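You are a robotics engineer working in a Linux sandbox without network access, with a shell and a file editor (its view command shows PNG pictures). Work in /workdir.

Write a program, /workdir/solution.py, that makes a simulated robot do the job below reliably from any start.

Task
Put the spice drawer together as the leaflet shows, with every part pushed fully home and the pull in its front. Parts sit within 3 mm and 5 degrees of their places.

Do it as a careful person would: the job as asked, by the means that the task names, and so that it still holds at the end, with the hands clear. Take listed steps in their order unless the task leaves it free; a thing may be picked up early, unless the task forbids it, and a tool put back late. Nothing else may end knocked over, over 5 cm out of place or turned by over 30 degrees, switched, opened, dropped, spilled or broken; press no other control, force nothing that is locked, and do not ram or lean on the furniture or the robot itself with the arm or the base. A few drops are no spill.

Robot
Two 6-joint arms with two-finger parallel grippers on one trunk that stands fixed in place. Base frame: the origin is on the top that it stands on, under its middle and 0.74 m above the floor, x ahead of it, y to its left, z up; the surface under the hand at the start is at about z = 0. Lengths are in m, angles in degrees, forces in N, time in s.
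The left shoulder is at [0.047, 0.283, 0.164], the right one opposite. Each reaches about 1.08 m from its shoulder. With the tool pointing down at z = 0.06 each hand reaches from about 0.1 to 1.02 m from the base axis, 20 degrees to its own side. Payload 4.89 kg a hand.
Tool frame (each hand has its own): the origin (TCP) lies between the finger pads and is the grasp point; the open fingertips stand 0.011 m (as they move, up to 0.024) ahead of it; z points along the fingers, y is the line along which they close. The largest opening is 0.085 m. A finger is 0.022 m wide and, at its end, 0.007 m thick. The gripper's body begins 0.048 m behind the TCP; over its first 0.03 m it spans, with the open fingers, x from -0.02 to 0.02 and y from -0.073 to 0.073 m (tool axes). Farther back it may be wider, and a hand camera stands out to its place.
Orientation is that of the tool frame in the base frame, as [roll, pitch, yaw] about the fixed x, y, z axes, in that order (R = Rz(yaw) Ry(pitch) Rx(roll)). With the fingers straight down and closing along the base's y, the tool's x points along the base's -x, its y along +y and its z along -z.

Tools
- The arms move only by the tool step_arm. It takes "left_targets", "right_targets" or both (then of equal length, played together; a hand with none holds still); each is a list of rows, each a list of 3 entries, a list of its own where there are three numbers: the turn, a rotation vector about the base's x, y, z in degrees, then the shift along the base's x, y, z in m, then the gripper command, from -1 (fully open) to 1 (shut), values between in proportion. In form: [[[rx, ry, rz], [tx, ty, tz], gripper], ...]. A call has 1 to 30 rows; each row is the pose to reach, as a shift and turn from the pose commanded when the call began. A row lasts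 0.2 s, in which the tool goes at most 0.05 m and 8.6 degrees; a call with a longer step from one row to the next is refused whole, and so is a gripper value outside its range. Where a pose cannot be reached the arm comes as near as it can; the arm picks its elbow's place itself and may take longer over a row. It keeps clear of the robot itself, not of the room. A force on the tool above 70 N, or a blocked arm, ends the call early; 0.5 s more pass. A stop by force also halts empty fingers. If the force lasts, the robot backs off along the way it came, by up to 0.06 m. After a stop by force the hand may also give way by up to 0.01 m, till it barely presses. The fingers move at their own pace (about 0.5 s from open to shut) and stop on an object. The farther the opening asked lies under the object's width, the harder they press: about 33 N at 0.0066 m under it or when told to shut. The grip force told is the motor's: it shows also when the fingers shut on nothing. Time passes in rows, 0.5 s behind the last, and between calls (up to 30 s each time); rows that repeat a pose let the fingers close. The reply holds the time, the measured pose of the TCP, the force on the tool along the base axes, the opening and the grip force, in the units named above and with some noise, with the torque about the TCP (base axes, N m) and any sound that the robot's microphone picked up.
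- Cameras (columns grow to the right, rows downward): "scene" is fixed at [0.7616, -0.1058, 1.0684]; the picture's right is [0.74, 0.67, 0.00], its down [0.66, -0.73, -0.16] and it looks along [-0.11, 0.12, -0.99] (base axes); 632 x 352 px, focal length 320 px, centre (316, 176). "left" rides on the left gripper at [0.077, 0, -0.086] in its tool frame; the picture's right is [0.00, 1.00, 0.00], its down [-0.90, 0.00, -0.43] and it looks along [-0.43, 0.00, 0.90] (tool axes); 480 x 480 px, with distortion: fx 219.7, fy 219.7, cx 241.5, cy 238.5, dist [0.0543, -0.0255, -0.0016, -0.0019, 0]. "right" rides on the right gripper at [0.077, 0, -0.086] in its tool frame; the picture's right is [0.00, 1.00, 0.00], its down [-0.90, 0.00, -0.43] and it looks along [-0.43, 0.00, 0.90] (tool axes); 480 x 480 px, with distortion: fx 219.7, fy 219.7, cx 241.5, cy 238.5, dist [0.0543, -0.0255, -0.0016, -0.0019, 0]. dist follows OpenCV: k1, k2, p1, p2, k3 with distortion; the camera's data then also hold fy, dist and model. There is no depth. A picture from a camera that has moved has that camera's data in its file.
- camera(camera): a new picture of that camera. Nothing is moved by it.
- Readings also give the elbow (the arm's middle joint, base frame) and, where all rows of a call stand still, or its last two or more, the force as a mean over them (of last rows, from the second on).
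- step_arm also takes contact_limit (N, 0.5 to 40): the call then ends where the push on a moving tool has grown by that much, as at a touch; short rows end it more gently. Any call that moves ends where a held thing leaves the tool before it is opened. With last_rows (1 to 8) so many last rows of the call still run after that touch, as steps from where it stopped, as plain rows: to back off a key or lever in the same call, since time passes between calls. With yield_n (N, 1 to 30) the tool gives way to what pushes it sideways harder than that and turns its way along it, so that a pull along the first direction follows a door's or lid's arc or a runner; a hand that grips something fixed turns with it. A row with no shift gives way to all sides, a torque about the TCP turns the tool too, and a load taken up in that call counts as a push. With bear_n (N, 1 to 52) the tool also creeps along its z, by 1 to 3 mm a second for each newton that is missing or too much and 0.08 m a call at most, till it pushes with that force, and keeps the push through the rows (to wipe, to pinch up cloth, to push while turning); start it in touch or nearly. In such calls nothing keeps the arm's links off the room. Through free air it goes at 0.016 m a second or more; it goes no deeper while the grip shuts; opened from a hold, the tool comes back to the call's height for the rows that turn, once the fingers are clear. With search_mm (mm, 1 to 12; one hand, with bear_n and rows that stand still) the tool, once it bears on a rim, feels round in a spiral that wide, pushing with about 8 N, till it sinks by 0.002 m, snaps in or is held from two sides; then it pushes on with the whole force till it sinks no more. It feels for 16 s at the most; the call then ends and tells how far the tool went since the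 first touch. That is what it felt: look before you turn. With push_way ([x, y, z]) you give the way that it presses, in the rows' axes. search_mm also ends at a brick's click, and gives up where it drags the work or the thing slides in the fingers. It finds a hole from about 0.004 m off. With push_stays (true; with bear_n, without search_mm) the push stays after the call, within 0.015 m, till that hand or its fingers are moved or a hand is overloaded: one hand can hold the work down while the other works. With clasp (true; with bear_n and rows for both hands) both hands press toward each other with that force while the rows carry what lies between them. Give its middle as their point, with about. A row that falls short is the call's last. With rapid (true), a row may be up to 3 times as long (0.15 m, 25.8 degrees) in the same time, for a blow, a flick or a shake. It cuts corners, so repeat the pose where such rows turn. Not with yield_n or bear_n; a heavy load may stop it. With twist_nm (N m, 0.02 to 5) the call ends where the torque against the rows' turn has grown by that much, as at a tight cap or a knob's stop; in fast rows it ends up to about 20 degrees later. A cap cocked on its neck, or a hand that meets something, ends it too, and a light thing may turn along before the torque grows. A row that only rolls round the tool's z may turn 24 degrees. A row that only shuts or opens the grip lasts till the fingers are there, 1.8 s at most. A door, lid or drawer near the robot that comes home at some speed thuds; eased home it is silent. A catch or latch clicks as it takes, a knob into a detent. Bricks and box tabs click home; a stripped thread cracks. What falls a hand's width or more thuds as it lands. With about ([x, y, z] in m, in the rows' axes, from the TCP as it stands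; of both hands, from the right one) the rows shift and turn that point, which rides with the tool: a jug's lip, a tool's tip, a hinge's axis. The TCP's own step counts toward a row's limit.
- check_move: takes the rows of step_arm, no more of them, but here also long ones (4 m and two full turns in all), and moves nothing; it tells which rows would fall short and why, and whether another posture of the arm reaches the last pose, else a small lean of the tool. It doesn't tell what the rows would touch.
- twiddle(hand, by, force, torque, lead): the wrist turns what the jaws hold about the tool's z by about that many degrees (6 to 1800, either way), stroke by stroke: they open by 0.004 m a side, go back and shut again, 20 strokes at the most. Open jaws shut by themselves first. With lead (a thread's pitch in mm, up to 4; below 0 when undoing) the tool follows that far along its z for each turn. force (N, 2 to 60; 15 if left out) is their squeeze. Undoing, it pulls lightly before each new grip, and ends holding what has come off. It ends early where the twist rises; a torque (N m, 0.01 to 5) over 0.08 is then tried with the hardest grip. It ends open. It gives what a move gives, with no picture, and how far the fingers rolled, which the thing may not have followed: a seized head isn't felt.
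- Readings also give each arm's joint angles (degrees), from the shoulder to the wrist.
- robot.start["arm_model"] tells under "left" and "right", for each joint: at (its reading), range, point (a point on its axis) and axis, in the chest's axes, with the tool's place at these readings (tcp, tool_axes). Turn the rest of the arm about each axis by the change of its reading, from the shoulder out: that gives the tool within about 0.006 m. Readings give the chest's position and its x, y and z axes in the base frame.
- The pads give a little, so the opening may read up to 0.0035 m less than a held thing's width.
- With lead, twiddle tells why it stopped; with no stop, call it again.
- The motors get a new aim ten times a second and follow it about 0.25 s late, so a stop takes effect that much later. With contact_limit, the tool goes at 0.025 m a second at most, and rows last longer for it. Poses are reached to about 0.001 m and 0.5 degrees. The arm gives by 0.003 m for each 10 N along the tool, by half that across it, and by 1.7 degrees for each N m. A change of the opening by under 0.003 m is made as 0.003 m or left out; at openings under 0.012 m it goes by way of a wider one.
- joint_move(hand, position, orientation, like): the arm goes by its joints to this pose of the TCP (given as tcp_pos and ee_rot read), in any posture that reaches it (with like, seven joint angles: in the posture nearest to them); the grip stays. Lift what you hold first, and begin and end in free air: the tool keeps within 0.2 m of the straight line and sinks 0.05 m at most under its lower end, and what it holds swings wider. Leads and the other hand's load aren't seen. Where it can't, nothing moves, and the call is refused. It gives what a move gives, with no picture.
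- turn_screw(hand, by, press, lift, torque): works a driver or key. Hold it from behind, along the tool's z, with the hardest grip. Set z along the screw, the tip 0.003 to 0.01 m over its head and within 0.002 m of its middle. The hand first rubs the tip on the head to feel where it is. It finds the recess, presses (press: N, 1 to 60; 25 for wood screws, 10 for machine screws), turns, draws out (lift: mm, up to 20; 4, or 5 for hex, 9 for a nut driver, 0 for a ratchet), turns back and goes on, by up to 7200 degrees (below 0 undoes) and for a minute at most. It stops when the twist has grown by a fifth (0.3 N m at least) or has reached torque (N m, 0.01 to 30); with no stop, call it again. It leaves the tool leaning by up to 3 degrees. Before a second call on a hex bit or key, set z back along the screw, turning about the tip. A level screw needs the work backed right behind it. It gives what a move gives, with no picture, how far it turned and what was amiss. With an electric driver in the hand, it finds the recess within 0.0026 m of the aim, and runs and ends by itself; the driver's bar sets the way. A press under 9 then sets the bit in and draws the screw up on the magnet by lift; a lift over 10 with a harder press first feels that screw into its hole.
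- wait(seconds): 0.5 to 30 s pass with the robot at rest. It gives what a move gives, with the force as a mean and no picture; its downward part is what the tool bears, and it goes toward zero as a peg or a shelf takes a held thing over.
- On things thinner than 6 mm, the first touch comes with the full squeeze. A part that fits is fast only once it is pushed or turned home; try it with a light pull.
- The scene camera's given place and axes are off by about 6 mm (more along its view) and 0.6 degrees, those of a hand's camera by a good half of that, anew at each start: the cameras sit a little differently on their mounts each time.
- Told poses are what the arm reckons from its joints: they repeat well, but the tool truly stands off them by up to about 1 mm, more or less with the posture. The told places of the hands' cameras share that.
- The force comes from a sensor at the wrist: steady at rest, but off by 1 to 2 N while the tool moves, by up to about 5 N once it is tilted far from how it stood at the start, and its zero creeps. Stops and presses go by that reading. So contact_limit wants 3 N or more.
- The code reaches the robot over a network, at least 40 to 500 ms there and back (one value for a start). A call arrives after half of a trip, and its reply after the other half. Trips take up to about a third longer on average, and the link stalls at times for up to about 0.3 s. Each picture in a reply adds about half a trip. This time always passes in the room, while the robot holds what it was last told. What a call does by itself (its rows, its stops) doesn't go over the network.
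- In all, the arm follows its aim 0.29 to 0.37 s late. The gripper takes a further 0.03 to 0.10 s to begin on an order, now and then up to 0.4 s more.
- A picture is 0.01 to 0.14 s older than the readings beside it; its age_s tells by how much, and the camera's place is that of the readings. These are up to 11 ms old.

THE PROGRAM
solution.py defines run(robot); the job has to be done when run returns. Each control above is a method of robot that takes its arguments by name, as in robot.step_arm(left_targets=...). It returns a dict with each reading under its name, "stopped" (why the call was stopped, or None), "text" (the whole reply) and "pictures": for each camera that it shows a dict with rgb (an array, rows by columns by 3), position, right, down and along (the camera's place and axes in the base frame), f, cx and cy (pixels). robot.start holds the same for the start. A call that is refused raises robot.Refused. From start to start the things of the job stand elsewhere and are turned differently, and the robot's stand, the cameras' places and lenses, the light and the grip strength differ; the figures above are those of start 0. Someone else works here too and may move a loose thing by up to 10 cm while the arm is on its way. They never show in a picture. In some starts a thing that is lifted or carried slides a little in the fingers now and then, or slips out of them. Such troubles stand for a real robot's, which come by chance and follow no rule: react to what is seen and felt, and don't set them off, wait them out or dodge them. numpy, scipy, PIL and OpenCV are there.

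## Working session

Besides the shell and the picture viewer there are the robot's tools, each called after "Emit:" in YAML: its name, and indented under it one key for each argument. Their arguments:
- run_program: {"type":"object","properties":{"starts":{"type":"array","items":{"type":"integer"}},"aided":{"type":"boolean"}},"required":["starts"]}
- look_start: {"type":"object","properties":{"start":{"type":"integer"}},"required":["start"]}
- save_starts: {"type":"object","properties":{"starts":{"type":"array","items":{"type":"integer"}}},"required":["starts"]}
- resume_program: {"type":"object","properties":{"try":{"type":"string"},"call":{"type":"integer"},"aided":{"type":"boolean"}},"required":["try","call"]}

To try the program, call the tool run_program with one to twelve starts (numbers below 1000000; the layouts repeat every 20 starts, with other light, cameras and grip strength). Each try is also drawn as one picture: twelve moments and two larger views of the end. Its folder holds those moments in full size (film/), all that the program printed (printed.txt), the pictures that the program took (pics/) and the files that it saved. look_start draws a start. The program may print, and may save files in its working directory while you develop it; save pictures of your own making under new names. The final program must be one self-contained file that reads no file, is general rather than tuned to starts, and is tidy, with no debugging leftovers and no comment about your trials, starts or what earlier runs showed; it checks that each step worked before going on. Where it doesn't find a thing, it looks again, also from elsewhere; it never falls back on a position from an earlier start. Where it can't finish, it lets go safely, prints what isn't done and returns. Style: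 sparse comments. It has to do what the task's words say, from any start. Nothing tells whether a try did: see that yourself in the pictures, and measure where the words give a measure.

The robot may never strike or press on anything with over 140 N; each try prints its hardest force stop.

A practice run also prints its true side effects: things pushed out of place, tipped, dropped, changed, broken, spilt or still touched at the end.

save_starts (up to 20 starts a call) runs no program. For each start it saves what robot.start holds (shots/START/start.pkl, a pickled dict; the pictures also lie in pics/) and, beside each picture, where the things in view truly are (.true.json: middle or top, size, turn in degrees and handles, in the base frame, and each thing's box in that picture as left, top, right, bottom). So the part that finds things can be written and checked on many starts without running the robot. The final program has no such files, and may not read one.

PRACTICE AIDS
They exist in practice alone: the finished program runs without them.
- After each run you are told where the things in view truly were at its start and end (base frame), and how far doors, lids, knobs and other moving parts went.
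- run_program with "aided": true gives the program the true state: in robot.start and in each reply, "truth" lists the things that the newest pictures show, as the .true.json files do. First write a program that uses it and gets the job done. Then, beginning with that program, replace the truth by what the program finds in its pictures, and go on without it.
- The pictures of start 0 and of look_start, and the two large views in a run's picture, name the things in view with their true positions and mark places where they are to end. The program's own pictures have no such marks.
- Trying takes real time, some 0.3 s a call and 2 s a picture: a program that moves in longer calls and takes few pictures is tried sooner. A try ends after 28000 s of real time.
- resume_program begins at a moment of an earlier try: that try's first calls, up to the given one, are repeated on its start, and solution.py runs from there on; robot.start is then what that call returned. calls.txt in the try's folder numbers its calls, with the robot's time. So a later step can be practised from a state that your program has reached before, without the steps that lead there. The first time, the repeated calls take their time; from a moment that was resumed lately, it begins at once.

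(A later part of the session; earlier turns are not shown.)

```bash
cd /workdir && wc -l src/*.py && ls dev && ls runs | tail -20 && cat src/g_job.py
```

```text
  134 src/a_geom.py
   60 src/b_kit.py
  219 src/c1_vision.py
  184 src/c2_search.py
  221 src/d_arm.py
  229 src/e_scene.py
  209 src/f_handle.py
  307 src/g_job.py
 1563 total
cams.pkl
dbg.py
dims.py
e1.py
e10.py
e11.py
e12.py
e13.py
e2.py
e3.py
e4.py
e5.py
e6.py
e7.py
e8.py
e9.py
ev.sh
hooks.py
l.py
layouts.pkl
lib.py
mk.sh
mont.py
o1.py
off.py
ortho.py
raw.py
seats.pkl
seekcases.pkl
seekcases.py
sub.py
sum.py
survey_only.py
t_bench.py
t_board.py
t_cal.py
t_cal2.py
t_chock.py
t_choice.py
t_drag.py
t_flip.py
t_flip2.py
t_h2.py
t_h3.py
t_held.py
t_lay.py
t_leaf.py
t_leaf2.py
t_leaf3.py
t_leaf4.py
t_leaf5.py
t_lens.py
t_lens2.py
t_look.py
t_mouth.py
t_pads.py
t_pads2.py
t_pads3.py
t_pads4.py
t_pads5.py
t_park.py
t_post.py
t_recal.py
t_res.py
t_roll.py
t_s2.py
t_s3.py
t_score.py
t_seek.py
t_sidey.py
t_slat.py
t_strain.py
t_strain2.py
t_survey.py
t_tint.py
t_watch.py
t_watch2.py
tries.py
038_start104
038_start86
038_start87
038_start92
039_start100
039_start101
040_start102
040_start103
041_start102
042_start106
042_start112
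043_start105
043_start107
043_start108
043_start109
044_start109
044_start110
045_start109
045_start61
045_start84


# ---------------------------------------------------------------- the job

ATTEMPTS = 8
FINGER = 7.0
NUDGES = [(0, 0), (0, 1), (0, -1), (1, 0), (-1, 0), (1, 1), (-1, -1), (1, -1), (-1, 1), (0, 2), (0, -2), (2, 0), (-2, 0)]


class Job(Handler):
    def release(self, arm):
        part = arm.let_go()
        arm.set_opening(part.thickness + 10)
        part.attach(self.front)

    def present(self, part, place, watch):
        """Holds the part at the place while the other hand looks on."""
        arm, helper = part.parent, part.parent.other
        self.park(helper)
        arm.travel(place @ inv(part.T), rest=0)
        self.watch(helper, *watch)
        self.look_at_drawer()

    def line_up(self, part, goal, keys, slack):
        """Of the aims that the arm can take, the one that brings the part's key points nearest to their goal."""
        arm = part.parent
        near, steps, options = snap(inv(arm.error) @ goal @ inv(part.T)), grid((1, 1, 1)), []
        for turn in steps:
            T = from_angles(near[:3, 3], angles_of(near) + 0.5 * turn)
            off = inv(goal) @ arm.error @ T @ part.T
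            miss = apply(off, keys) - keys + (steps @ goal[:3, :3])[:, None]
            cost = ((miss / slack) ** 2).sum(2).mean(1) + (norm(turn_of(off)) / 1.2) ** 2
            options.append((cost.min(), pose(steps[cost.argmin()]) @ T))
        return min(options, key=lambda option: option[0])[1]

    def back_off(self, arm, shift):
        arm.shift(shift, pace=8, rest=2)
        if arm.adrift:
            arm.reset_aim()
        self.look_at_drawer()

    def lower(self, part, goal, keys, slack, rims, watch):
        """Slides the part down, feeling at each rim (a height above its place) whether it has caught; the goal may depend on the rim."""
        def line(rim, nudge=(0, 0)):
            place = pose(0.7 * self.front.T[:3, :2] @ (offset + nudge)) @ goal(rim)
            T = self.line_up(part, place, np.array(keys), np.array(slack))
            T[2, 3] = (inv(arm.error) @ place @ inv(part.T))[2, 3] + rim
            return T

        def enters(rim, nudges):
            for nudge in nudges:
                if self.passes(arm, line(rim, nudge)):
                    offset[:] += nudge
                    return True
        arm, offset = part.parent, np.zeros(2)
        self.present(part, goal(rims[0]) @ at(z=rims[0] + 32), watch)
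        for count in (1, 5, 9, len(NUDGES)):
            below = [rim for rim in rims if line(rim)[2, 3] < arm.pose[2, 3] + 1]
            if all(enters(rim, NUDGES[:count]) for rim in below):
                if not arm.go(at(z=2) @ line(0), pace=5, rest=1, contact_limit=12):
                    break
            self.back_off(arm, (0, 0, 6))
        else:
            raise Trouble(f"the {part.name} does not go in")
        arm.go(at(z=-2.5) @ line(0), line(0), pace=1.5)
        self.release(arm)
        for _ in range(3):
            arm.shift((0, 0, 60), pace=20, rest=2)
            if self.look_at_drawer(part, (3, 3, 12, 0, 0, 0)) and self.is_home(part, 7):
                return
            top = at(z=part.shape.high[2] + fingertip(0) - part.grasp[2, 3]) @ part.grasp
            arm.set_opening(0)
            arm.go(inv(arm.error) @ self.front.T @ part.home @ at(z=-6) @ top, pace=5, contact_limit=15)
        raise Trouble(f"the {part.name} is not home")

    def passes(self, arm, T):
        """Whether the tool gets down through this pose; if not, it lifts the part off the rim again."""
        if not arm.go(at(z=max(arm.aim[2, 3] - T[2, 3] - 8, 2)) @ T, at(z=2) @ T, pace=5, rest=3, contact_limit=5):
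            force, torque = arm.force, arm.torque
            stopped = arm.go(at(z=-3.5) @ T, pace=4, rest=3, contact_limit=5)
            if not stopped and (arm.force - force)[2] < 2.2 and abs((arm.torque - torque) @ T[:3, 1]) < 0.12:
                return True
        arm.go(at(z=3) @ arm.pose, pace=8, rest=1)
        if arm.adrift:
            arm.reset_aim()
        return False

    def fit_side(self, part):
        # The side keeps its shoulder off the front till that is below the front's top.
        def goal(rim):
            return self.front.T @ part.home @ at(-2.2 if rim > 55 else -0.3, 0, 0, -0.3 * np.sign(part.home[1, 3]))
        self.lower(part, goal, [(0, 0, 5.4)], (0.5, 0.3, 9), [58, 52.6], (36, part.home[1, 3], 72, 108, 40))

    def square_sides(self, least, most, each):
        """The sides swivel in their dovetails; pinches them straight till their spread at the back, summed and each, is within bounds."""
        def side_at(s, spread):
            return self.sides[s].home @ at(yaw=s * np.degrees(spread / BACK_DADO))
        for _ in range(6):
            out = self.spread(BACK_DADO)
            if least < sum(out.values()) < most and max(map(abs, out.values())) < each:
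                return
            target = (least + most) / 4
            s = max(out, key=out.get)
            s = s if out[s] > target + 0.8 else -s
            arm, side = self.arms[s < 0], self.sides[s]
            place = side_at(s, target)
            T = self.front.T @ place @ hand(-132, 0, 62)
            self.park(arm.other)
            arm.travel(at(z=40) @ T, 30)
            self.look_at_drawer()
            T = inv(arm.error) @ self.front.T @ place @ hand(-132, 0, 62)
            if not arm.go(at(z=25) @ T, T, pace=5, contact_limit=6):
                arm.set_opening(0)
                arm.set_opening(26)
                side.T = place
                self.sides[-s].T = side_at(-s, max(out[-s], -1.1 - target))
            arm.shift((0, 0, 60), pace=20)
            self.watch(arm.other, 15, 0, 75, 130, 30)
            self.look_at_drawer()
        raise Trouble("the sides do not stand square")

    def brace(self, arm, part):
        finger = self.bracing(arm, part, part.grasp)
        arm.travel(pose((10 if part.shape is SLAT else -10) * self.front.T[:3, 0]) @ finger, 0, rest=0)
        arm.go(inv(arm.error) @ finger, pace=4, rest=3)
        self.look_at_drawer(part if part.parent is self.front else None, (6, 0, 0, 0, 0, 0))

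    def fit_slat(self, part):
        def aim(depth, y=0, yaw=0, tilt=0, z=0):
            goal = self.across(SIDE_END, SLAT_Z) @ pose((depth - SLAT_WIDTH / 2, y, z + 0.5), (tilt, 0, yaw))
            return self.line_up(part, goal, corners, np.array((3, 0.8, 0.4)))
        arm = part.parent
        corners = np.array([(SLAT_WIDTH / 2, y, 3) for y in (56.3, -56.3)])
        self.present(part, self.across(SIDE_END, SLAT_Z) @ at(-36, 0, 4), (-110, 0, 101, 100, 35))
        self.brace(arm.other, part)
        for nudge in NUDGES[:1] + NUDGES[:5]:
            gap = sum(self.spread(SIDE_END).values()) / 2
            if gap > 2.4 or self.depth(part) > ENGAGED:
                break
            # One corner goes in first and then moves toward its groove's bottom, which leaves the other room.
            way = [(-7, gap + 0.2, -3.5), (0.5, gap + 0.2, -3.5), (0.5, 3 - gap, -3.5), (5, 1.5 - gap, 0), (9, 0, 0), (39, 0, 0)]
            arm.go(aim(*way[0], *nudge), pace=4, rest=2)
            arm.go(*(aim(*step, *nudge) for step in way[1:]), pace=2.5, rest=1, contact_limit=9)
            self.look_at_drawer()
            ends = np.array([apply(inv(side.pose()) @ part.pose(), corner) * (1, s, 1) for (s, side), corner in zip(self.sides.items(), corners)])
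            if ends[:, 0].min() > SIDE_END + 14 and ends[:, 1].min() > -3.6:
                self.release(arm)
                return self.push_slat(arm, part)
            self.back_off(arm, (SIDE_END - 6 - ends[:, 0].max()) * self.front.T[:3, 0])
        raise Trouble(f"the {part.name} does not go into the grooves")

    def push_slat(self, arm, part):
        """Pushes a slat that lies in the grooves home, in strokes, for the fingertips stick to its edge and bear down on it."""
        def finger(x, goal, z=0):
            lean = np.clip(35 + 0.2 * goal, 5, 28)
            edge = pose((x - SLAT_WIDTH / 2, 0, 3.5 + 0.16 * lean + z), (0, -lean, 0))
            return inv(arm.error) @ self.front.T @ edge @ hand(-FINGER, 0, fingertip(0), -90 * arm.side)
        end = part.home[0, 3]
        for force in (10, 12, 16, 20):
            x = part.T[0, 3]
            arm.go(at(z=16) @ arm.aim, finger(x - 7, x, 20), pace=20)
            arm.set_opening(0)
            for goal in [*np.arange(x + 18, end - 10, 35), end + 4 + 0.5 * force]:
                sag = 2.5 * (x < SIDE_END + 3)
                if arm.go(finger(x - 6, goal, -sag), finger(goal, goal), pace=5, contact_limit=force):
                    break
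                x = goal
            tip = apply(inv(self.front.T) @ arm.error @ arm.pose, (0, 0, fingertip(0)))
            part.T = at(min(tip[0] + FINGER + SLAT_WIDTH / 2 + 4, end), 0, SLAT_Z)
            x = min(part.T[0, 3] - 8, -70)
            arm.go(pose(-6 * self.front.T[:3, 0]) @ arm.aim, finger(x, x, 68), pace=20, rest=2)
            if self.look_at_drawer(part, (15, 0, 0, 0, 0, 0)) and -1.2 < part.T[0, 3] - end < 3:
                return
        raise Trouble(f"the {part.name} is not home")

    def fit_back(self, part):
        self.lower(part, lambda rim: self.place_of(part), [(0, 55, 0), (0, -55, 0)], (0.3, 0.6, 9), [52], (-45, 0, 101, 110, 35))

    def fit_long(self, part):
        def goal(rim):
            T = self.place_of(part)
            return T @ at(y=np.clip((inv(T) @ self.across(CROSS_DADO, FLOOR_Z))[1, 3], -0.4, 0.4))
        self.lower(part, goal, [(0, 75, 0), (0, -75, 0)], (0.3, 0.5, 9), [47, 40.6], (-5, 0, 80, 115, 40))

    def fit_short(self, part):
        def goal(rim):
            T = self.place_of(part)
            return T @ at(*np.clip((inv(T) @ self.long.pose())[:2, 3], -0.8, 0.8) * (0.4 if rim > 18 else 1))
        self.lower(part, goal, [(0, 54, 0), (0, -54, 0)], (0.3, 0.3, 9), [41, 18], (35, 0, 101, 110, 35))

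    def fit_pull(self, part):
        arm, watch = part.parent, (125, 0, 75, 85, 40)
        self.present(part, self.front.T @ part.home @ at(36), watch)
        self.brace(arm.other, part)
        for nudge in NUDGES[:1] + NUDGES[:5]:
            before, *way = (self.line_up(part, self.front.T @ part.home @ at(x, *nudge), np.array([(-19, 0, 0)]), np.array((3, 0.3, 0.3)))
                            for x in (15, 11, -12))
            arm.go(before, pace=5, rest=2)
            arm.go(*way, pace=3, contact_limit=15)
            self.look_at_drawer(hidden=True)
            if (inv(self.front.T @ part.home) @ part.pose())[0, 3] < 5:
                break
            self.back_off(arm, 20 * self.front.T[:3, 0])
        else:
            raise Trouble("the pull does not go into its hole")
        self.release(arm)
        arm.shift((0, 0, 70), pace=20)
        arm.other.shift(-8 * self.front.T[:3, 0], pace=8)
        self.park(arm)
        self.watch(arm.other, *watch)
        if not (self.look_at_drawer(part, (12, 0, 0, 0, 0, 0)) and self.is_home(part, 2.2)):
            raise Trouble("the pull is not home")

    def resume(self, part):
        """Goes on with a part that has been found again, if it is in the drawer; tells whether it is home then."""
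        part.T = min((part.T @ pose(turn=turn) for turn in turns_alike(part.shape)), key=lambda T: distance(T, self.front.T @ part.home))
        part.attach(self.front)
        if part.shape is SLAT and self.depth(part) > ENGAGED:
            arm = min(self.arms, key=lambda arm: self.fitting_strain(arm, part, self.grasps(part, arm)[0]))
            part.grasp = self.grasps(part, arm)[0]
            self.park(arm.other)
            arm.travel(at(z=50) @ self.letting_go(part, part.grasp), 0)
            self.brace(arm.other, part)
            self.push_slat(arm, part)
        elif not self.is_home(part, 2.2 if part is self.pull else 7):
            part.attach(None)
        return part.parent is self.front

    def install(self, part, attempt):
        if attempt or not (part.known and self.front.known):
            self.recover(part, attempt)
            if self.resume(part):
                return
        if len(self.drawer) > 2:
            self.square_sides({SLAT: -1.2, BACK: -0.3}.get(part.shape, -2), 3, 4.5)
        self.pick(part)
        if part.shape is SLAT and part.source[2, 2] < 0.9995:
            # A slat that lay askew is not held level enough for the grooves.
            self.put_down(part.parent)
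            self.pick(part)
        fitting = {SLAT: self.fit_slat, BACK: self.fit_back, LONG: self.fit_long, SHORT: self.fit_short, PULL: self.fit_pull}
        fitting.get(part.shape, self.fit_side)(part)

    def finish(self, attempt):
        if attempt:
            self.recover(self.front, attempt)
        else:
            self.inspect()
        self.square_sides(-1.5, 2.2, 1.3)
        for part in self.parts[1:]:
            if not self.is_home(part, 2.8):
                raise Trouble(f"the {part.name} is not in its place")

    def inspect(self):
        for arm in self.arms:
            self.park(arm)
        for arm in self.arms:
            self.watch(arm, -45, 0, 101, 110, 35)
        self.look_at_drawer()

    def clear_hands(self, attempt):
        for arm in self.arms[::(-1) ** attempt]:
            if arm.blocked:
                arm.blocked = False
                self.park(arm.other)
        for arm in sorted(self.arms[::(-1) ** attempt], key=lambda arm: bool(arm.held)):
            if arm.held:
                self.put_down(arm)
            self.park(arm)

    def recover(self, part, attempt):
        """Empties the hands and finds out anew how things stand; a front that has been moved goes back to its place."""
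        self.clear_hands(attempt)
        part.attach(None)
        self.seek(part)
        if len(self.drawer) > 1:
            self.inspect()
        elif self.front.stand is not None and distance(self.front.T, self.front.stand) > 20:
            self.pick(self.front)
            self.put_down(self.front.parent)

    def persist(self, step, *arguments):
        for attempt in range(ATTEMPTS):
            try:
                return step(*arguments, attempt)
            except (Trouble, self.rig.robot.Refused) as trouble:
                reason = trouble
        raise Trouble(reason)


def run(robot):
    job = Job(robot)
    left = job.parts[1:]
    try:
        job.calibrate()
        job.persist(job.survey)
        while left:
            job.persist(job.install, left[0])
            left.pop(0)
        job.persist(job.finish)
        print("The drawer is put together.")
    except Trouble as trouble:
        print(f"Not finished: {trouble}. Still to set in: {', '.join(part.name for part in left) or 'nothing'}.")
    try:
        job.persist(job.clear_hands)
    except Trouble as trouble:
        print(f"The hands are not clear: {trouble}.")
```

```bash
cd /workdir && cat src/a_geom.py src/b_kit.py
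```

```text
"""Assembles the spice drawer kit with two arms. Lengths are in mm, angles in degrees, forces in N."""
from functools import cache, cached_property
from itertools import product

import cv2
import numpy as np
from scipy.spatial import ConvexHull, cKDTree
from scipy.spatial.distance import cdist
from scipy.spatial.transform import Rotation


# ---------------------------------------------------------------- poses

def pose(shift=(0, 0, 0), turn=(0, 0, 0)):
    """A pose from a shift and a rotation vector, or a stack of poses from arrays of them."""
    R = Rotation.from_rotvec(np.radians(turn)).as_matrix()
    T = np.tile(np.eye(4), R.shape[:-2] + (1, 1))
    T[..., :3, :3], T[..., :3, 3] = R, shift
    return T


def at(x=0.0, y=0.0, z=0.0, yaw=0.0):
    return pose((x, y, z), (0, 0, yaw))


def inv(T):
    out = np.eye(4)
    out[:3, :3] = T[:3, :3].T
    out[:3, 3] = -T[:3, :3].T @ T[:3, 3]
    return out


def apply(T, points):
    shift = T[:3, 3] if T.ndim == 2 else T[:, None, :3, 3]
    return np.asarray(points, float) @ np.swapaxes(T[..., :3, :3], -1, -2) + shift


def turn_of(T):
    return Rotation.from_matrix(T[:3, :3]).as_rotvec(degrees=True)


def yaw_of(T):
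    return np.degrees(np.arctan2(T[1, 0], T[0, 0]))


def wrap(angle):
    return (angle + 180) % 360 - 180


def norm(v):
    return np.linalg.norm(v, axis=-1)


# ---------------------------------------------------------------- shapes

def box(x, y, z):
    return np.array([(a, b, c) for a in x for b in y for c in z], float)


def upright(outline, z):
    return np.array([(a, b, c) for a, b in outline for c in z], float)


def lathe(profile, sides=24):
    angles = np.arange(sides) * 2 * np.pi / sides
    return np.array([(x, r * np.cos(a), r * np.sin(a)) for x, r in profile for a in angles])


def hull_planes(points):
    hull = ConvexHull(points)
    _, first, face = np.unique(np.round(hull.equations, 4) + 0.0, axis=0, return_index=True, return_inverse=True)
    return hull, hull.equations[first], face.ravel()


class Shape:
    """A union of convex solids, with points sampled along its outer edges."""

    def __init__(self, solids, spacing=2.0):
        self.solids = solids
        self.corners = np.vstack(solids)
        self.low, self.high = self.corners.min(0), self.corners.max(0)
        self.middle = (self.low + self.high) / 2
        hulls = [hull_planes(s) for s in solids]
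        self.planes = [h[1] for h in hulls]
        points, ways, faces = [], [], []
        for k, (hull, planes, face) in enumerate(hulls):
            for i, triangle in enumerate(hull.simplices):
                for corner, j in enumerate(hull.neighbors[i]):
                    if face[i] >= face[j]:
                        continue
                    a, b = solids[k][np.delete(triangle, corner)]
                    n = max(1, round(norm(b - a) / spacing))
                    t = (np.arange(n) + 0.5) / n
                    p = a + t[:, None] * (b - a)
                    free = np.ones(n, bool)
                    for m, other in enumerate(self.planes):
                        if m != k:
                            free &= (p @ other[:, :3].T + other[:, 3]).max(1) > 0.02
                    points += list(p[free])
                    ways += [(b - a) / norm(b - a)] * free.sum()
                    faces += [(planes[face[i], :3], planes[face[j], :3])] * free.sum()
        self.points, self.ways, self.faces = map(np.array, (points, ways, faces))
        self.core = 0.6 * self.points + 0.4 * self.middle
        self.sharp = (self.faces[:, 0] * self.faces[:, 1]).sum(1) < 0.5

    def holds(self, points, depth=0.0):
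        return np.any([(points @ planes[:, :3].T + planes[:, 3]).max(1) < -depth for planes in self.planes], axis=0)

    def resting(self, turn):
        """The pose, turned so, that rests on z = 0 with its middle over the origin."""
        T = pose(turn=turn)
        T[:3, 3] = -np.r_[apply(T, self.middle)[:2], apply(T, self.corners)[:, 2].min()]
        return T

    def outline(self, T):
        """Edge samples that bound the shape at this pose as seen from above, their directions, and their height."""
        up = self.faces @ T[2, :3] > 0.05
        i = np.nonzero((up[:, 0] != up[:, 1]) & ~self.hides(1e5 * T[2, :3], self.points))[0]
        points = apply(T, self.points[i])
        height = np.quantile(points[:, 2], 0.5, method="nearest")
        level = np.abs(points[:, 2] - height) < 6
        return points[level], self.ways[i[level]] @ T[:3, :3].T, height

    def hides(self, eye, points, margin=0.0):
        """Which of the points are hidden from the eye; both are in the shape's frame."""
        hidden = np.zeros(len(points), bool)
        for planes in self.planes:
            start = points @ planes[:, :3].T + planes[:, 3] + 0.03 - margin
            rate = (eye - points) @ planes[:, :3].T
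            t = -start / np.where(np.abs(rate) < 1e-9, 1e-9, rate)
            enter = np.where(rate < 0, t, 0).max(1)
            leave = np.where(rate > -1e-9, t, 1).min(1)
            hidden |= (enter < leave) & (leave < 1)
        return hidden


# ---------------------------------------------------------------- the kit

# Parts stand on z = 0 of their own frames, a side with its dovetail at the origin.
# The drawer's frame is that of its front, with x pointing out of the drawer.
BOARD_TOP, RAIL_TOP = 9.0, 18.0
SIDE_Y, SIDE_END, BACK_DADO, CROSS_DADO = 57.25, -170.0, -155.0, -77.0
SLAT_WIDTH, SLAT_Z, FLOOR_Z, HOLE_Z = 48.3, 5.2, 11.0, 32.2


def front_solids():
    solids = [box((-0.7, 9), (-70, 70), (0, 58)), box((-5.1, -0.7), (-3.4, 3.4), (0, 58)),
              box((-9, -5.1), (-3.4, 3.4), (0, 10.5))]
    for s in (1, -1):
        inner = [(-9, s * (SIDE_Y - 3.4)), (-0.7, s * (SIDE_Y - 5.05))]
        outer = [(-9, s * (SIDE_Y + 3.4)), (-0.7, s * (SIDE_Y + 5.05))]
        solids += [upright(inner + [(-9, s * 3.4), (-0.7, s * 3.4)], (0, 58)),
                   upright(outer + [(-9, s * 70), (-0.7, s * 70)], (0, 58)), upright(inner + outer, (0, 5))]
    return solids


def side_solids(s):
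    solids = [box((SIDE_END, -4.4), (0, 5), (0, 52)), upright([(-4.4, -3), (-4.4, 3), (4, 4.6), (4, -4.6)], (5.4, 52))]
    rear = [((SIDE_END, BACK_DADO - 5.4), -5), ((BACK_DADO - 5.4, BACK_DADO + 5.4), -1)]
    upper = [((BACK_DADO + 5.4, CROSS_DADO - 3.4), -5), ((CROSS_DADO - 3.4, CROSS_DADO + 3.4), -2), ((CROSS_DADO + 3.4, -4.4), -5)]
    solids += [box(x, (y, 0), (11.6, 52)) for x, y in rear + upper]
    solids += [box(x, (y, 0), (0, 5)) for x, y in rear + [((BACK_DADO + 5.4, -4.4), -5)]]
    return [p * (1, s, 1) for p in solids]


def notched_solids(half_thick, half_length, height, middle_x, middle_z):
    x = (-half_thick, half_thick)
    return [box(x, (-half_length, -3.45), (0, height)), box(x, (3.45, half_length), (0, height)),
            box(middle_x, (-3.45, 3.45), middle_z)]


BOARD = Shape([box((-170, 170), (-430, 430), (0, BOARD_TOP))], spacing=5.0)
LEAFLET = Shape([np.array([(x, y, z) for x, z in ((96, 2), (-44, 264), (-45, 263)) for y in (-210, 210)], float)], spacing=8.0)
EASEL = np.array([(96 - 141 * z / 264, y, z) for y, z in product(np.linspace(-210, 210, 43), np.linspace(0, 264, 31))])
FRONT = Shape(front_solids())
SIDES = {s: Shape(side_solids(s)) for s in (1, -1)}
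BACK = Shape(notched_solids(4.9, 55.7, 51.6, (-4.9, 1), (0, 51.6)))
LONG = Shape(notched_solids(2.9, 76, 35.7, (-2.9, 2.9), (0, 18)))
SHORT = Shape(notched_solids(2.9, 54.6, 35.7, (-2.9, 2.9), (18, 35.7)))
SLAT = Shape([np.vstack([box((-24.1, 24.1), (-56.3, 56.3), (1, 4.9)), box((-22.7, 22.7), (-56.3, 56.3), (0.1, 5.8))])])
PULL = Shape([lathe([(-19, 4.2), (-18, 5), (-7, 5)]), lathe([(-7, 8.5), (-5, 8.5), (-1, 5.6)]), lathe([(-1, 5.6), (3, 6.6)]),
              lathe([(3, 6.6), (6.8, 13), (15.2, 13), (19, 9.3)])], spacing=1.0)


def chocks(spots, half_thick):
    return [box((x - 7, x + 7), (s * (half_thick + 0.7), s * (half_thick + 8.7)), (0, 4)) for x in spots for s in (1, -1)]


# What holds each part on the board as it is laid out.
STANDS = {shape: Shape(solids).points for shape, solids in [
    *((side, chocks((-139, -20), 5)) for side in SIDES.values()),
    *((shape, [p[:, [1, 0, 2]] for p in chocks((-y, y), shape.high[0])]) for shape, y in ((BACK, 42), (LONG, 55), (SHORT, 40))),
    (SLAT, [box((-43, 43), (y - 4, y + 4), (z - 4.5, z)) for y in (38, -38) for z in (0, -4.5)]),
    (PULL, [box((-17, -8), (y - 6, y + 6), (z - 7, z)) for y in (7, -7) for z in (1, -6)])]}
```

```bash
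cd /workdir && cat src/c1_vision.py src/c2_search.py
```

```text
# ---------------------------------------------------------------- pictures and pose fitting

class Link:
    """A pose that a fit may adjust; it is drawn toward its anchor, or without one toward where it was."""

    def __init__(self, T, anchor=None):
        self.T, self.anchor = np.array(T, float), anchor


def chain_pose(chain):
    T = np.eye(4)
    for link in chain:
        T = T @ link.T
    return T


class Part(Link):
    """T is the pose on its parent: the base (None), an arm that holds it, or the drawer's front."""

    def __init__(self, name, shape, thickness=0.0, home=np.eye(4)):
        super().__init__(np.eye(4))
        self.name, self.shape, self.thickness, self.home = name, shape, thickness, home
        self.parent = self.grasp = self.source = self.stand = self.tint = None
        self.known = False
        self.misses = []

    def chain(self, view=None):
        if self.parent is None:
            return [self]
        if isinstance(self.parent, Part):
            return self.parent.chain(view) + [self]
        return [view.tools[self.parent] if view else Link(self.parent.error @ self.parent.pose), self]

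    def pose(self, view=None):
        return chain_pose(self.chain(view))

    @property
    def middle(self):
        return apply(self.pose(), self.shape.middle)

    def attach(self, parent):
        T = self.pose()
        self.parent = parent
        self.T = inv(chain_pose(self.chain()[:-1])) @ T

    def play(self, deviations):
        """Six standard deviations along the parent's axes, restated along the part's own."""
        return np.sqrt(np.reshape(deviations, (2, 3)) ** 2 @ self.T[:3, :3] ** 2).ravel()


def camera_pose(picture):
    T = np.eye(4)
    T[:3, :3] = Rotation.from_matrix(np.array([picture[k] for k in ("right", "down", "along")]).T).as_matrix()
    T[:3, 3] = 1000 * np.asarray(picture["position"])
    return T


@cache
def hand_shape(width):
    """The room that a gripper and its wrist take, in the tool frame."""
    w, tip = width / 2, fingertip(width)
    solids = [box((-40, 40), (-45, 45), (-260, -70)), box((-20, 20), (-46, 46), (-70, -50)), box((40, 100), (-24, 24), (-135, -92))]
    for s in (1, -1):
        solids += [box((-11.5, 11.5), (s * (w - 0.3), s * (w + 8)), (tip - 39, tip + 0.5)),
                   box((-9, 9), (s * w, s * (w + 13.5)), (tip - 39, tip - 9)),
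                   np.vstack([box((-20, 20), (s * (w + 2), s * (w + 27)), (tip - 60, tip - 44)),
                              box((-14, 14), (s * (w + 2), s * (w + 15)), (tip - 36,)),
                              box((-20, 20), (s * 8, s * (62 + 0.28 * w)), (-85, -60))])]
    return Shape(solids, spacing=15)


def pads_shape(width):
    pad = np.vstack([box((-11, 8), (0, 6.45), (-37.3, 0.3)), box((11,), (1.3, 6.45), (-37.3, -3.4))]) + (0, width / 2, fingertip(width))
    return Shape([pad, pad * (1, -1, 1)], spacing=1.0)


def fingertip(width):
    """How far the fingertips stand ahead of the TCP."""
    return np.sqrt(57.15 ** 2 - (width / 2 - 5.3) ** 2) - 33.4


class View:
    """A picture with the poses of the camera and of both hands."""

    def __init__(self, picture, arm, tools, hands):
        self.picture, self.rgb = picture, np.asarray(picture["rgb"])
        self.ycc = cv2.GaussianBlur(cv2.cvtColor(self.rgb.astype(np.float32), cv2.COLOR_RGB2YCrCb), (0, 0), 0.6)
        self.size = np.array(self.rgb.shape[1::-1])
        self.focal = np.array([picture["f"], picture.get("fy", picture["f"])])
        self.centre = np.array([picture["cx"], picture["cy"]])
        self.dist = picture.get("dist", np.zeros(5))
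        self.arm, self.tools, self.hands = arm, tools, hands
        self.chain = [tools[arm], arm.seat, Link(arm.mount)] if arm else [Link(camera_pose(picture))]

    def pose(self):
        return chain_pose(self.chain)

    def pixels(self, q):
        """Pixels of points given in the camera's frame; far outside the picture for points that it can't see."""
        depth = np.maximum(q[..., 2], 1e-3)
        x, y = np.clip(q[..., 0] / depth, -1.5, 1.5), np.clip(q[..., 1] / depth, -1.5, 1.5)
        k1, k2, p1, p2, k3 = self.dist
        r = np.minimum(x * x + y * y, 2.6)
        f = 1 + r * (k1 + r * (k2 + r * k3))
        uv = np.stack([x * f + 2 * p1 * x * y + p2 * (r + 2 * x * x), y * f + p1 * (r + 2 * y * y) + 2 * p2 * x * y], -1)
        return np.where(q[..., 2:] > 5, uv * self.focal + self.centre, -1000)

    def inside(self, uv, border=4):
        return ((uv > border) & (uv < self.size - 1 - border)).all(-1)

    def clear(self, points, parts):
        """Which of the points (base frame) neither a part nor a hand hides."""
        eye = self.pose()[:3, 3]
        left = np.arange(len(points))
        blocks = [(self.hands[a], self.tools[a].T, 0.7) for a in self.hands] + [(p.shape, p.pose(self), 0) for p in parts]
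        for shape, T, margin in blocks:
            local = inv(T)
            e, p = apply(local, eye), apply(local, points[left])
            way = p - e
            t = np.clip(way @ (shape.middle - e) / (way * way).sum(1), 0, 1)
            near = np.nonzero(norm(e + t[:, None] * way - shape.middle) < norm(shape.high - shape.middle) + 1)[0]
            left = np.delete(left, near[shape.hides(e, p[near], margin)])
        clear = np.zeros(len(points), bool)
        clear[left] = True
        return clear

    def edges(self, wanted, parts):
        """Per wanted part, the edge samples that should show here: pixels, normals, and which lie well apart from other edges."""
        camera = self.pose()
        found = []
        for part in wanted:
            shape, T = part.shape, part.pose(self)
            facing = np.einsum("nkd,nd->nk", shape.faces, apply(inv(T), camera[:3, 3]) - shape.points) > 0
            uv = self.pixels(apply(inv(camera) @ T, shape.points))
            i = np.nonzero(self.inside(uv) & ((facing[:, 0] != facing[:, 1]) | (facing[:, 0] & shape.sharp)))[0]
            i = i[self.clear(apply(T, shape.points[i]), parts)]
            along = self.pixels(apply(inv(camera) @ T, shape.points[i] + 0.1 * shape.ways[i])) - uv[i]
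            found.append((part, i, uv[i], along[:, ::-1] * (-1, 1) / np.maximum(norm(along), 1e-9)[:, None]))
        uv, normal = (np.vstack([f[k] for f in found]) for k in (2, 3))
        a, b = cKDTree(uv).query_pairs(4.5, output_type="ndarray").T
        alike = (normal[a] * normal[b]).sum(1)
        gap = np.abs(((uv[a] - uv[b]) * (normal[a] + np.sign(alike)[:, None] * normal[b])).sum(1)) / 2
        beside = (gap > 0.4) & (gap < 3) & (np.abs(alike) > 0.9)
        alone = ~np.isin(np.arange(len(uv)), np.r_[a[beside], b[beside]])
        alone = np.split(alone, np.cumsum([len(f[1]) for f in found])[:-1])
        return [(*f, a) for f, a in zip(found, alone) if len(a) > 2]

    @cached_property
    def edge_distances(self):
        """For twelve directions, how far each pixel is from an edge that runs that way."""
        dx, dy = (cv2.Sobel(self.ycc, cv2.CV_32F, *d) for d in ((1, 0), (0, 1)))
        edge = cv2.Canny(dx.astype(np.int16), dy.astype(np.int16), 18, 36, L2gradient=True) > 0
        way = np.degrees(np.arctan2(2 * (dx * dy).sum(2), (dx * dx - dy * dy).sum(2))) + 180
        return np.array([cv2.distanceTransform((~edge | (np.abs(wrap(way - 30 * k)) > 32)).astype(np.uint8), cv2.DIST_L2, 3)
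                         for k in range(12)])

    def edge_gap(self, q, further):
        """Pixels from each point (camera frame) to the nearest edge that runs toward the further point."""
        uv = self.pixels(q)
        way = self.pixels(further) - uv
        k = np.round(np.degrees(np.arctan2(way[..., 1], way[..., 0])) / 15).astype(int) % 12
        u, v = np.moveaxis(np.clip(np.round(uv).astype(int), 0, self.size - 1), -1, 0)
        return np.where(self.inside(uv), self.edge_distances[k, v, u], 9)

    def offsets(self, uv, normal, reach):
        """Signed distance in pixels to the likeliest edge along each normal, and that edge's strength."""
        s = np.arange(-reach - 1, reach + 1.01, 0.25)
        profile = 0
        for k in (-1, 0, 1):
            m = ((uv + k * normal[:, ::-1] * (1, -1))[:, None] + s[:, None] * normal[:, None]).astype(np.float32)
            profile = profile + cv2.remap(self.ycc, m[..., 0], m[..., 1], cv2.INTER_CUBIC, borderMode=cv2.BORDER_REPLICATE) / 3
        slope, s = norm(profile[:, 4:] - profile[:, :-4]), s[2:-2]
        mid = slope[:, 1:-1]
        score = ((mid >= slope[:, :-2]) & (mid > slope[:, 2:])) * np.minimum(mid, 20 + 0.2 * mid) * np.exp(-0.5 * (s[1:-1] / reach) ** 2)
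        best, rows = score.argmax(1) + 1, np.arange(len(uv))
        a, b, c = (slope[rows, best + k] for k in (-1, 0, 1))
        seen = score.max(1) > 2.5
        return np.where(seen, s[best] + 0.125 * (a - c) / np.minimum(a - 2 * b + c, -1e-6), reach), b * seen


def fit(views, wanted, parts, free, reaches=(4, 2.5, 1.5, 1.5)):
    """Moves the free links (link: its six standard deviations) until the wanted parts' edges lie on those in the views.

    Returns for each wanted part the share of its edges that are met, the few cross edges counting for more,
    and how many samples could be seen."""
    links = list(free)
    before = [link.T if link.anchor is None else link.anchor for link in links]
    stiffness = 1 / np.concatenate([free[link] for link in links]).astype(float) ** 2
    for reach in reaches:
        moved = [inv(T) @ link.T for T, link in zip(before, links)]
        H = np.diag(stiffness)
        g = -stiffness * np.concatenate([np.r_[T[:3, 3], turn_of(T)] for T in moved])
        tally = {part: np.zeros((2, 3)) for part in wanted}
        for view in views:
            camera = view.pose()
            for part, i, uv, normal, alone in view.edges(wanted, parts):
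                error, strength = view.offsets(uv, normal, reach)
                axis = np.abs(part.shape.ways[i]).argmax(1)
                tally[part] += np.bincount(axis, alone & (np.abs(error) < 0.8) & (strength > 5), 3), np.bincount(axis, alone, 3)
                weight = np.minimum(strength / 15, 1) ** 2 / (1 + (4 * error / reach) ** 2) ** 2 / (0.4 * reach) ** 2
                weight[~alone] *= 0.25
                world = apply(part.pose(view), part.shape.points[i])
                q = apply(inv(camera), world)
                slope = np.stack([((view.pixels(q + 0.01 * d) - uv) * normal).sum(1) for d in np.eye(3)], 1) / 0.01
                slope = slope @ camera[:3, :3].T
                J = np.zeros((len(i), len(g)))
                for chain, sign in ((part.chain(view), 1), (view.chain, -1)):
                    for n, link in enumerate(chain):
                        if link in free:
                            frame = chain_pose(chain[:n + 1])
                            local, k = slope @ frame[:3, :3], 6 * links.index(link)
                            J[:, k:k + 6] += sign * np.c_[local, np.radians(np.cross(apply(inv(frame), world), local))]
                H += J.T @ (J * weight[:, None])
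                g += J.T @ (weight * error)
        for link, step in zip(links, np.linalg.solve(H, g).reshape(-1, 6)):
            link.T = link.T @ pose(step[:3], step[3:])
    return {part: ((met / np.sqrt(count + 1)).sum() / max(np.sqrt(count).sum(), 1), count.sum()) for part, (met, count) in tally.items()}


# ---------------------------------------------------------------- searching

RESTING = (1.5, 1.5, 0.2, 0.1, 0.1, 1.5)
FALLEN = (1.5, 1.5, 1.5, 2, 2, 1.5)
STEADY = (1, 1, 1, 0.1, 0.1, 0.1)
HELD = (0.4, 0.4, 0.4, 0.3, 0.3, 0.3)
SLID = (1.5, 0.4, 1.5, 0.3, 1.5, 0.3)
ROCKING = (0, 0, 0, 0.7, 0, 0)


def grid(counts):
    return np.array(list(product(*(range(-n, n + 1) for n in counts))), float)


def scan(views, wanted, parts, link, span, step, frame=np.eye(4), blur=3.0):
    """Tries a grid of moves of the link about a frame on it, leaves it where the edges agree best and returns that score."""
    samples, of_camera = [], link in views[0].chain
    for view in views:
        points, ways, to_camera = [], [], np.eye(4)
        for part, i, *_ in view.edges(wanted, parts):
            if not of_camera:
                chain = part.chain(view)
                to_camera = inv(view.pose()) @ chain_pose(chain[:chain.index(link) + 1]) @ frame
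            T = inv(view.pose() @ to_camera) @ part.pose(view)
            points.append(apply(T, part.shape.points[i]))
            ways.append(part.shape.ways[i] @ T[:3, :3].T)
        if points:
            every = 1 + sum(map(len, points)) // 140
            samples.append((view, to_camera, np.vstack(points)[::every], np.vstack(ways)[::every], every))
    if not samples:
        return 0.0
    step = np.repeat(step, 3)
    moves, around = grid(np.round(span / step).astype(int)) * step, grid(np.sign(span).astype(int))
    for blur in (blur, 0.6 * blur, 0.35 * blur):
        score = 0
        for view, to_camera, points, ways, every in samples:
            T = to_camera @ pose(moves[:, :3], moves[:, 3:])
            score = score + every * np.exp(-0.5 * (view.edge_gap(apply(T, points), apply(T, points + ways)) / blur) ** 2).sum(1)
        best, step = moves[np.argsort(-score)[:12]], step * 0.4
        moves = (best[:, None] + around * step).reshape(-1, 6)
    move = frame @ pose(best[0, :3], best[0, 3:]) @ inv(frame)
    link.T = link.T @ (inv(move) if of_camera else move)
    return score.max() / sum(every * len(points) for _, _, points, _, every in samples)


def edge_field(views, parts, low, high, z, scale):
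    """Edges of all views laid onto a level plane, as doubled directions; those that truly lie in the plane add up."""
    x, y = np.meshgrid(np.arange(low[0], high[0], scale), np.arange(low[1], high[1], scale))
    points = np.dstack([x, y, np.full(x.shape, z)])
    field, total = 0, 1e-6
    for view in views:
        q = apply(inv(view.pose()), points)
        uv = view.pixels(q).astype(np.float32)
        coarse = points[2::4, 2::4] - (0, 0, 2)
        clear = view.clear(coarse.reshape(-1, 3), parts).reshape(coarse.shape[:2]).astype(np.float32)
        weight = view.inside(uv) * cv2.resize(clear, x.shape[::-1]) / np.maximum(norm(q), 250) ** 2
        flat = cv2.GaussianBlur(cv2.remap(view.ycc, uv[..., 0], uv[..., 1], cv2.INTER_LINEAR), (0, 0), 0.5)
        dx, dy = (cv2.Sobel(flat, cv2.CV_32F, *d, scale=0.125) for d in ((1, 0), (0, 1)))
        tensor = np.dstack([(dx * dx - dy * dy).sum(2), 2 * (dx * dy).sum(2)])
        field = field + tensor * (weight / ((dx * dx + dy * dy).sum(2) + 40))[..., None]
        total = total + weight
    return (field / total[..., None]).astype(np.float32)


def candidates(views, parts, shape, rest, low, high, scale=2.0, count=4):
    """The likeliest places, but for a half turn, of a shape that rests as given with its middle between two corners."""
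    points, ways, height = shape.outline(rest)
    radius = int(norm(points[:, :2]).max() / scale) + 2
    low, high = low - radius * scale, high + radius * scale
    field = edge_field(views, parts, low, high, height, scale)
    doubled = 2 * np.arctan2(ways[:, 0], -ways[:, 1])
    yaws = np.arange(0, 180, np.clip(130 / radius, 1.5, 10))
    scores = []
    for yaw in yaws:
        template = np.zeros((2 * radius + 1, 2 * radius + 1, 2), np.float32)
        u, v = np.round(apply(at(yaw=yaw), points)[:, :2] / scale + radius).astype(int).T
        np.add.at(template, (v, u), np.c_[np.cos(doubled + np.radians(2 * yaw)), np.sin(doubled + np.radians(2 * yaw))] / len(points))
        scores.append(cv2.matchTemplate(field, template, cv2.TM_CCORR))
    score, best = np.max(scores, 0), np.argmax(scores, 0)
    found = []
    for _ in range(count):
        v, u = np.unravel_index(score.argmax(), score.shape)
        found.append(at(*(low + scale * (radius + np.array([u, v]))), 0, yaws[best[v, u]]))
        score[max(v - 5, 0):v + 6, max(u - 5, 0):u + 6] = -1
    return found


def level_frame(part):
    return inv(part.pose()) @ at(*part.middle, yaw_of(part.pose()))


def overlaps(shape, T, others):
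    return any(other.shape.holds(apply(inv(other.pose()) @ T, shape.core)).mean() > 0.3 for other in others)


def tints(views, part, others):
    """The colour ratios of the pixels that the part should fill; not a number where another part is in front."""
    core, found = apply(part.pose(), part.shape.core), [np.zeros((0, 2))]
    for view in views:
        uv = view.pixels(apply(inv(view.pose()), core))
        seen = view.inside(uv) & view.clear(core, [])
        u, v = np.round(uv[seen]).astype(int).T
        found.append(np.where(view.clear(core[seen], others)[:, None], np.diff(np.log(view.rgb[v, u] + 10.0)), np.nan))
    return np.vstack(found)


def likeness(views, part, others):
    """A factor that marks a pose down where the part's own colour does not show."""
    if part.tint is None:
        return 1.0
    alike = norm(tints(views, part, others) - part.tint) < 0.2
    return min(0.6 + 0.8 * alike.sum() / (len(alike) + 1), 1.0)


def best_views(views, point, count=4):
    seeing = [v for v in views if v.inside(v.pixels(apply(inv(v.pose()), point)), 20) and v.clear(point[None], [])[0]]
    return sorted(seeing, key=lambda v: norm(v.pose()[:3, 3] - point))[:count]


def trial(views, part, parts, play, reaches=(4, 3, 2, 1.5)):
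    """Fits the part alone and tells how well it then explains the views, from 0 to 1."""
    tools = {link: link.T for view in views for link in view.tools.values()}
    share, count = fit(views, [part], parts, {part: part.play(play), **dict.fromkeys(tools, STEADY)}, reaches)[part]
    for link in tools:
        link.T = tools[link]
    return share * count / (count + 20)


def track(views, part, parts, span, plays, frame, middle=np.eye(4)):
    """Fits the part where it is expected and where a scan about a frame on it leads; the latter has to be clearly better."""
    expected = part.T
    scan(views, [part], parts, part, (0, 1, 0, 0, 0, 0), (2.5, 2.5), frame)
    near = trial(views, part, parts, plays[0], (2.5, 1.5, 1.5)), part.T
    part.T = expected @ frame @ middle @ inv(frame)
    scan(views, [part], parts, part, span, (2.5, 2.5), frame)
    wide = trial(views, part, parts, plays[1], (2.5, 1.5, 1.5)), part.T
    part.T = wide[1] if wide[0] > near[0] + 0.07 else near[1]


def face_the_dado(views, part, parts):
    """Turns the standing back round if the notch in its top edge shows on the other side."""
    spots = apply(part.pose(), [(x, y, BACK.high[2] + 0.2) for x in (3, -3) for y in (0, -8, 8)])
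    contrast = np.zeros(2)
    for view in views:
        uv = view.pixels(apply(inv(view.pose()), spots))
        if view.inside(uv).all() and view.clear(spots, parts).all():
            colours = np.array([cv2.getRectSubPix(view.ycc, (1, 1), tuple(p))[0, 0] for p in uv]).reshape(2, 3, 3)
            contrast += norm(colours[:, 0] - colours[:, 1:].mean(1))
    if contrast[1] > contrast[0]:
        part.T = part.T @ at(yaw=180)


def search(views, part, others, rests, low, high, askew=False):
    """Puts the part where it explains the views best, and tells how sure that is, from 0 to 1."""
    tries, results, parts = [], [], others + [part]
    for rest in rests:
        for place, half in product(candidates(views, others, part.shape, rest, low, high), (0, 180)):
            part.T = place @ at(yaw=half) @ rest
            near = best_views(views, part.middle)
            if near and not overlaps(part.shape, part.T, others):
                score = scan(near, [part], parts, part, (3, 3, 0, 0, 0, 2), (3, 2), inv(rest))
                tries.append((score * likeness(near, part, others), part.T, near))
    for _, T, near in sorted(tries, key=lambda t: -t[0])[:12 if askew else 6]:
        part.T = T
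        results.append((trial(near, part, parts, RESTING) * likeness(near, part, others), part.T))
        if askew and max(r[0] for r in results) < 0.8:
            part.T = T
            for span in ((3, 3, 9, 20, 20, 0), (6, 6, 6, 4, 4, 4)):
                scan(near, [part], parts, part, span, (3, 4), level_frame(part))
            results.append((trial(near, part, parts, FALLEN) * likeness(near, part, others) - 0.04, part.T))
    sure, part.T = max((r for r in results if not overlaps(part.shape, r[1], others)), key=lambda r: r[0], default=(0.0, part.T))
    if part.shape is BACK:
        face_the_dado(best_views(views, part.middle), part, others)
    return sure


def paper_only(picture):
    """The picture with all that is bright and colourless in white, print included, and the rest in black."""
    rgb = np.asarray(picture["rgb"], np.float32)
    paper = (rgb.min(2) > 0.62 * np.percentile(rgb, 99)) & (rgb.min(2) > 0.8 * rgb.max(2))
    mask = cv2.morphologyEx(paper.astype(np.uint8), cv2.MORPH_CLOSE, np.ones((7, 7)))
    return dict(picture, rgb=np.dstack([200 * cv2.morphologyEx(mask, cv2.MORPH_OPEN, np.ones((5, 5)))] * 3))
```

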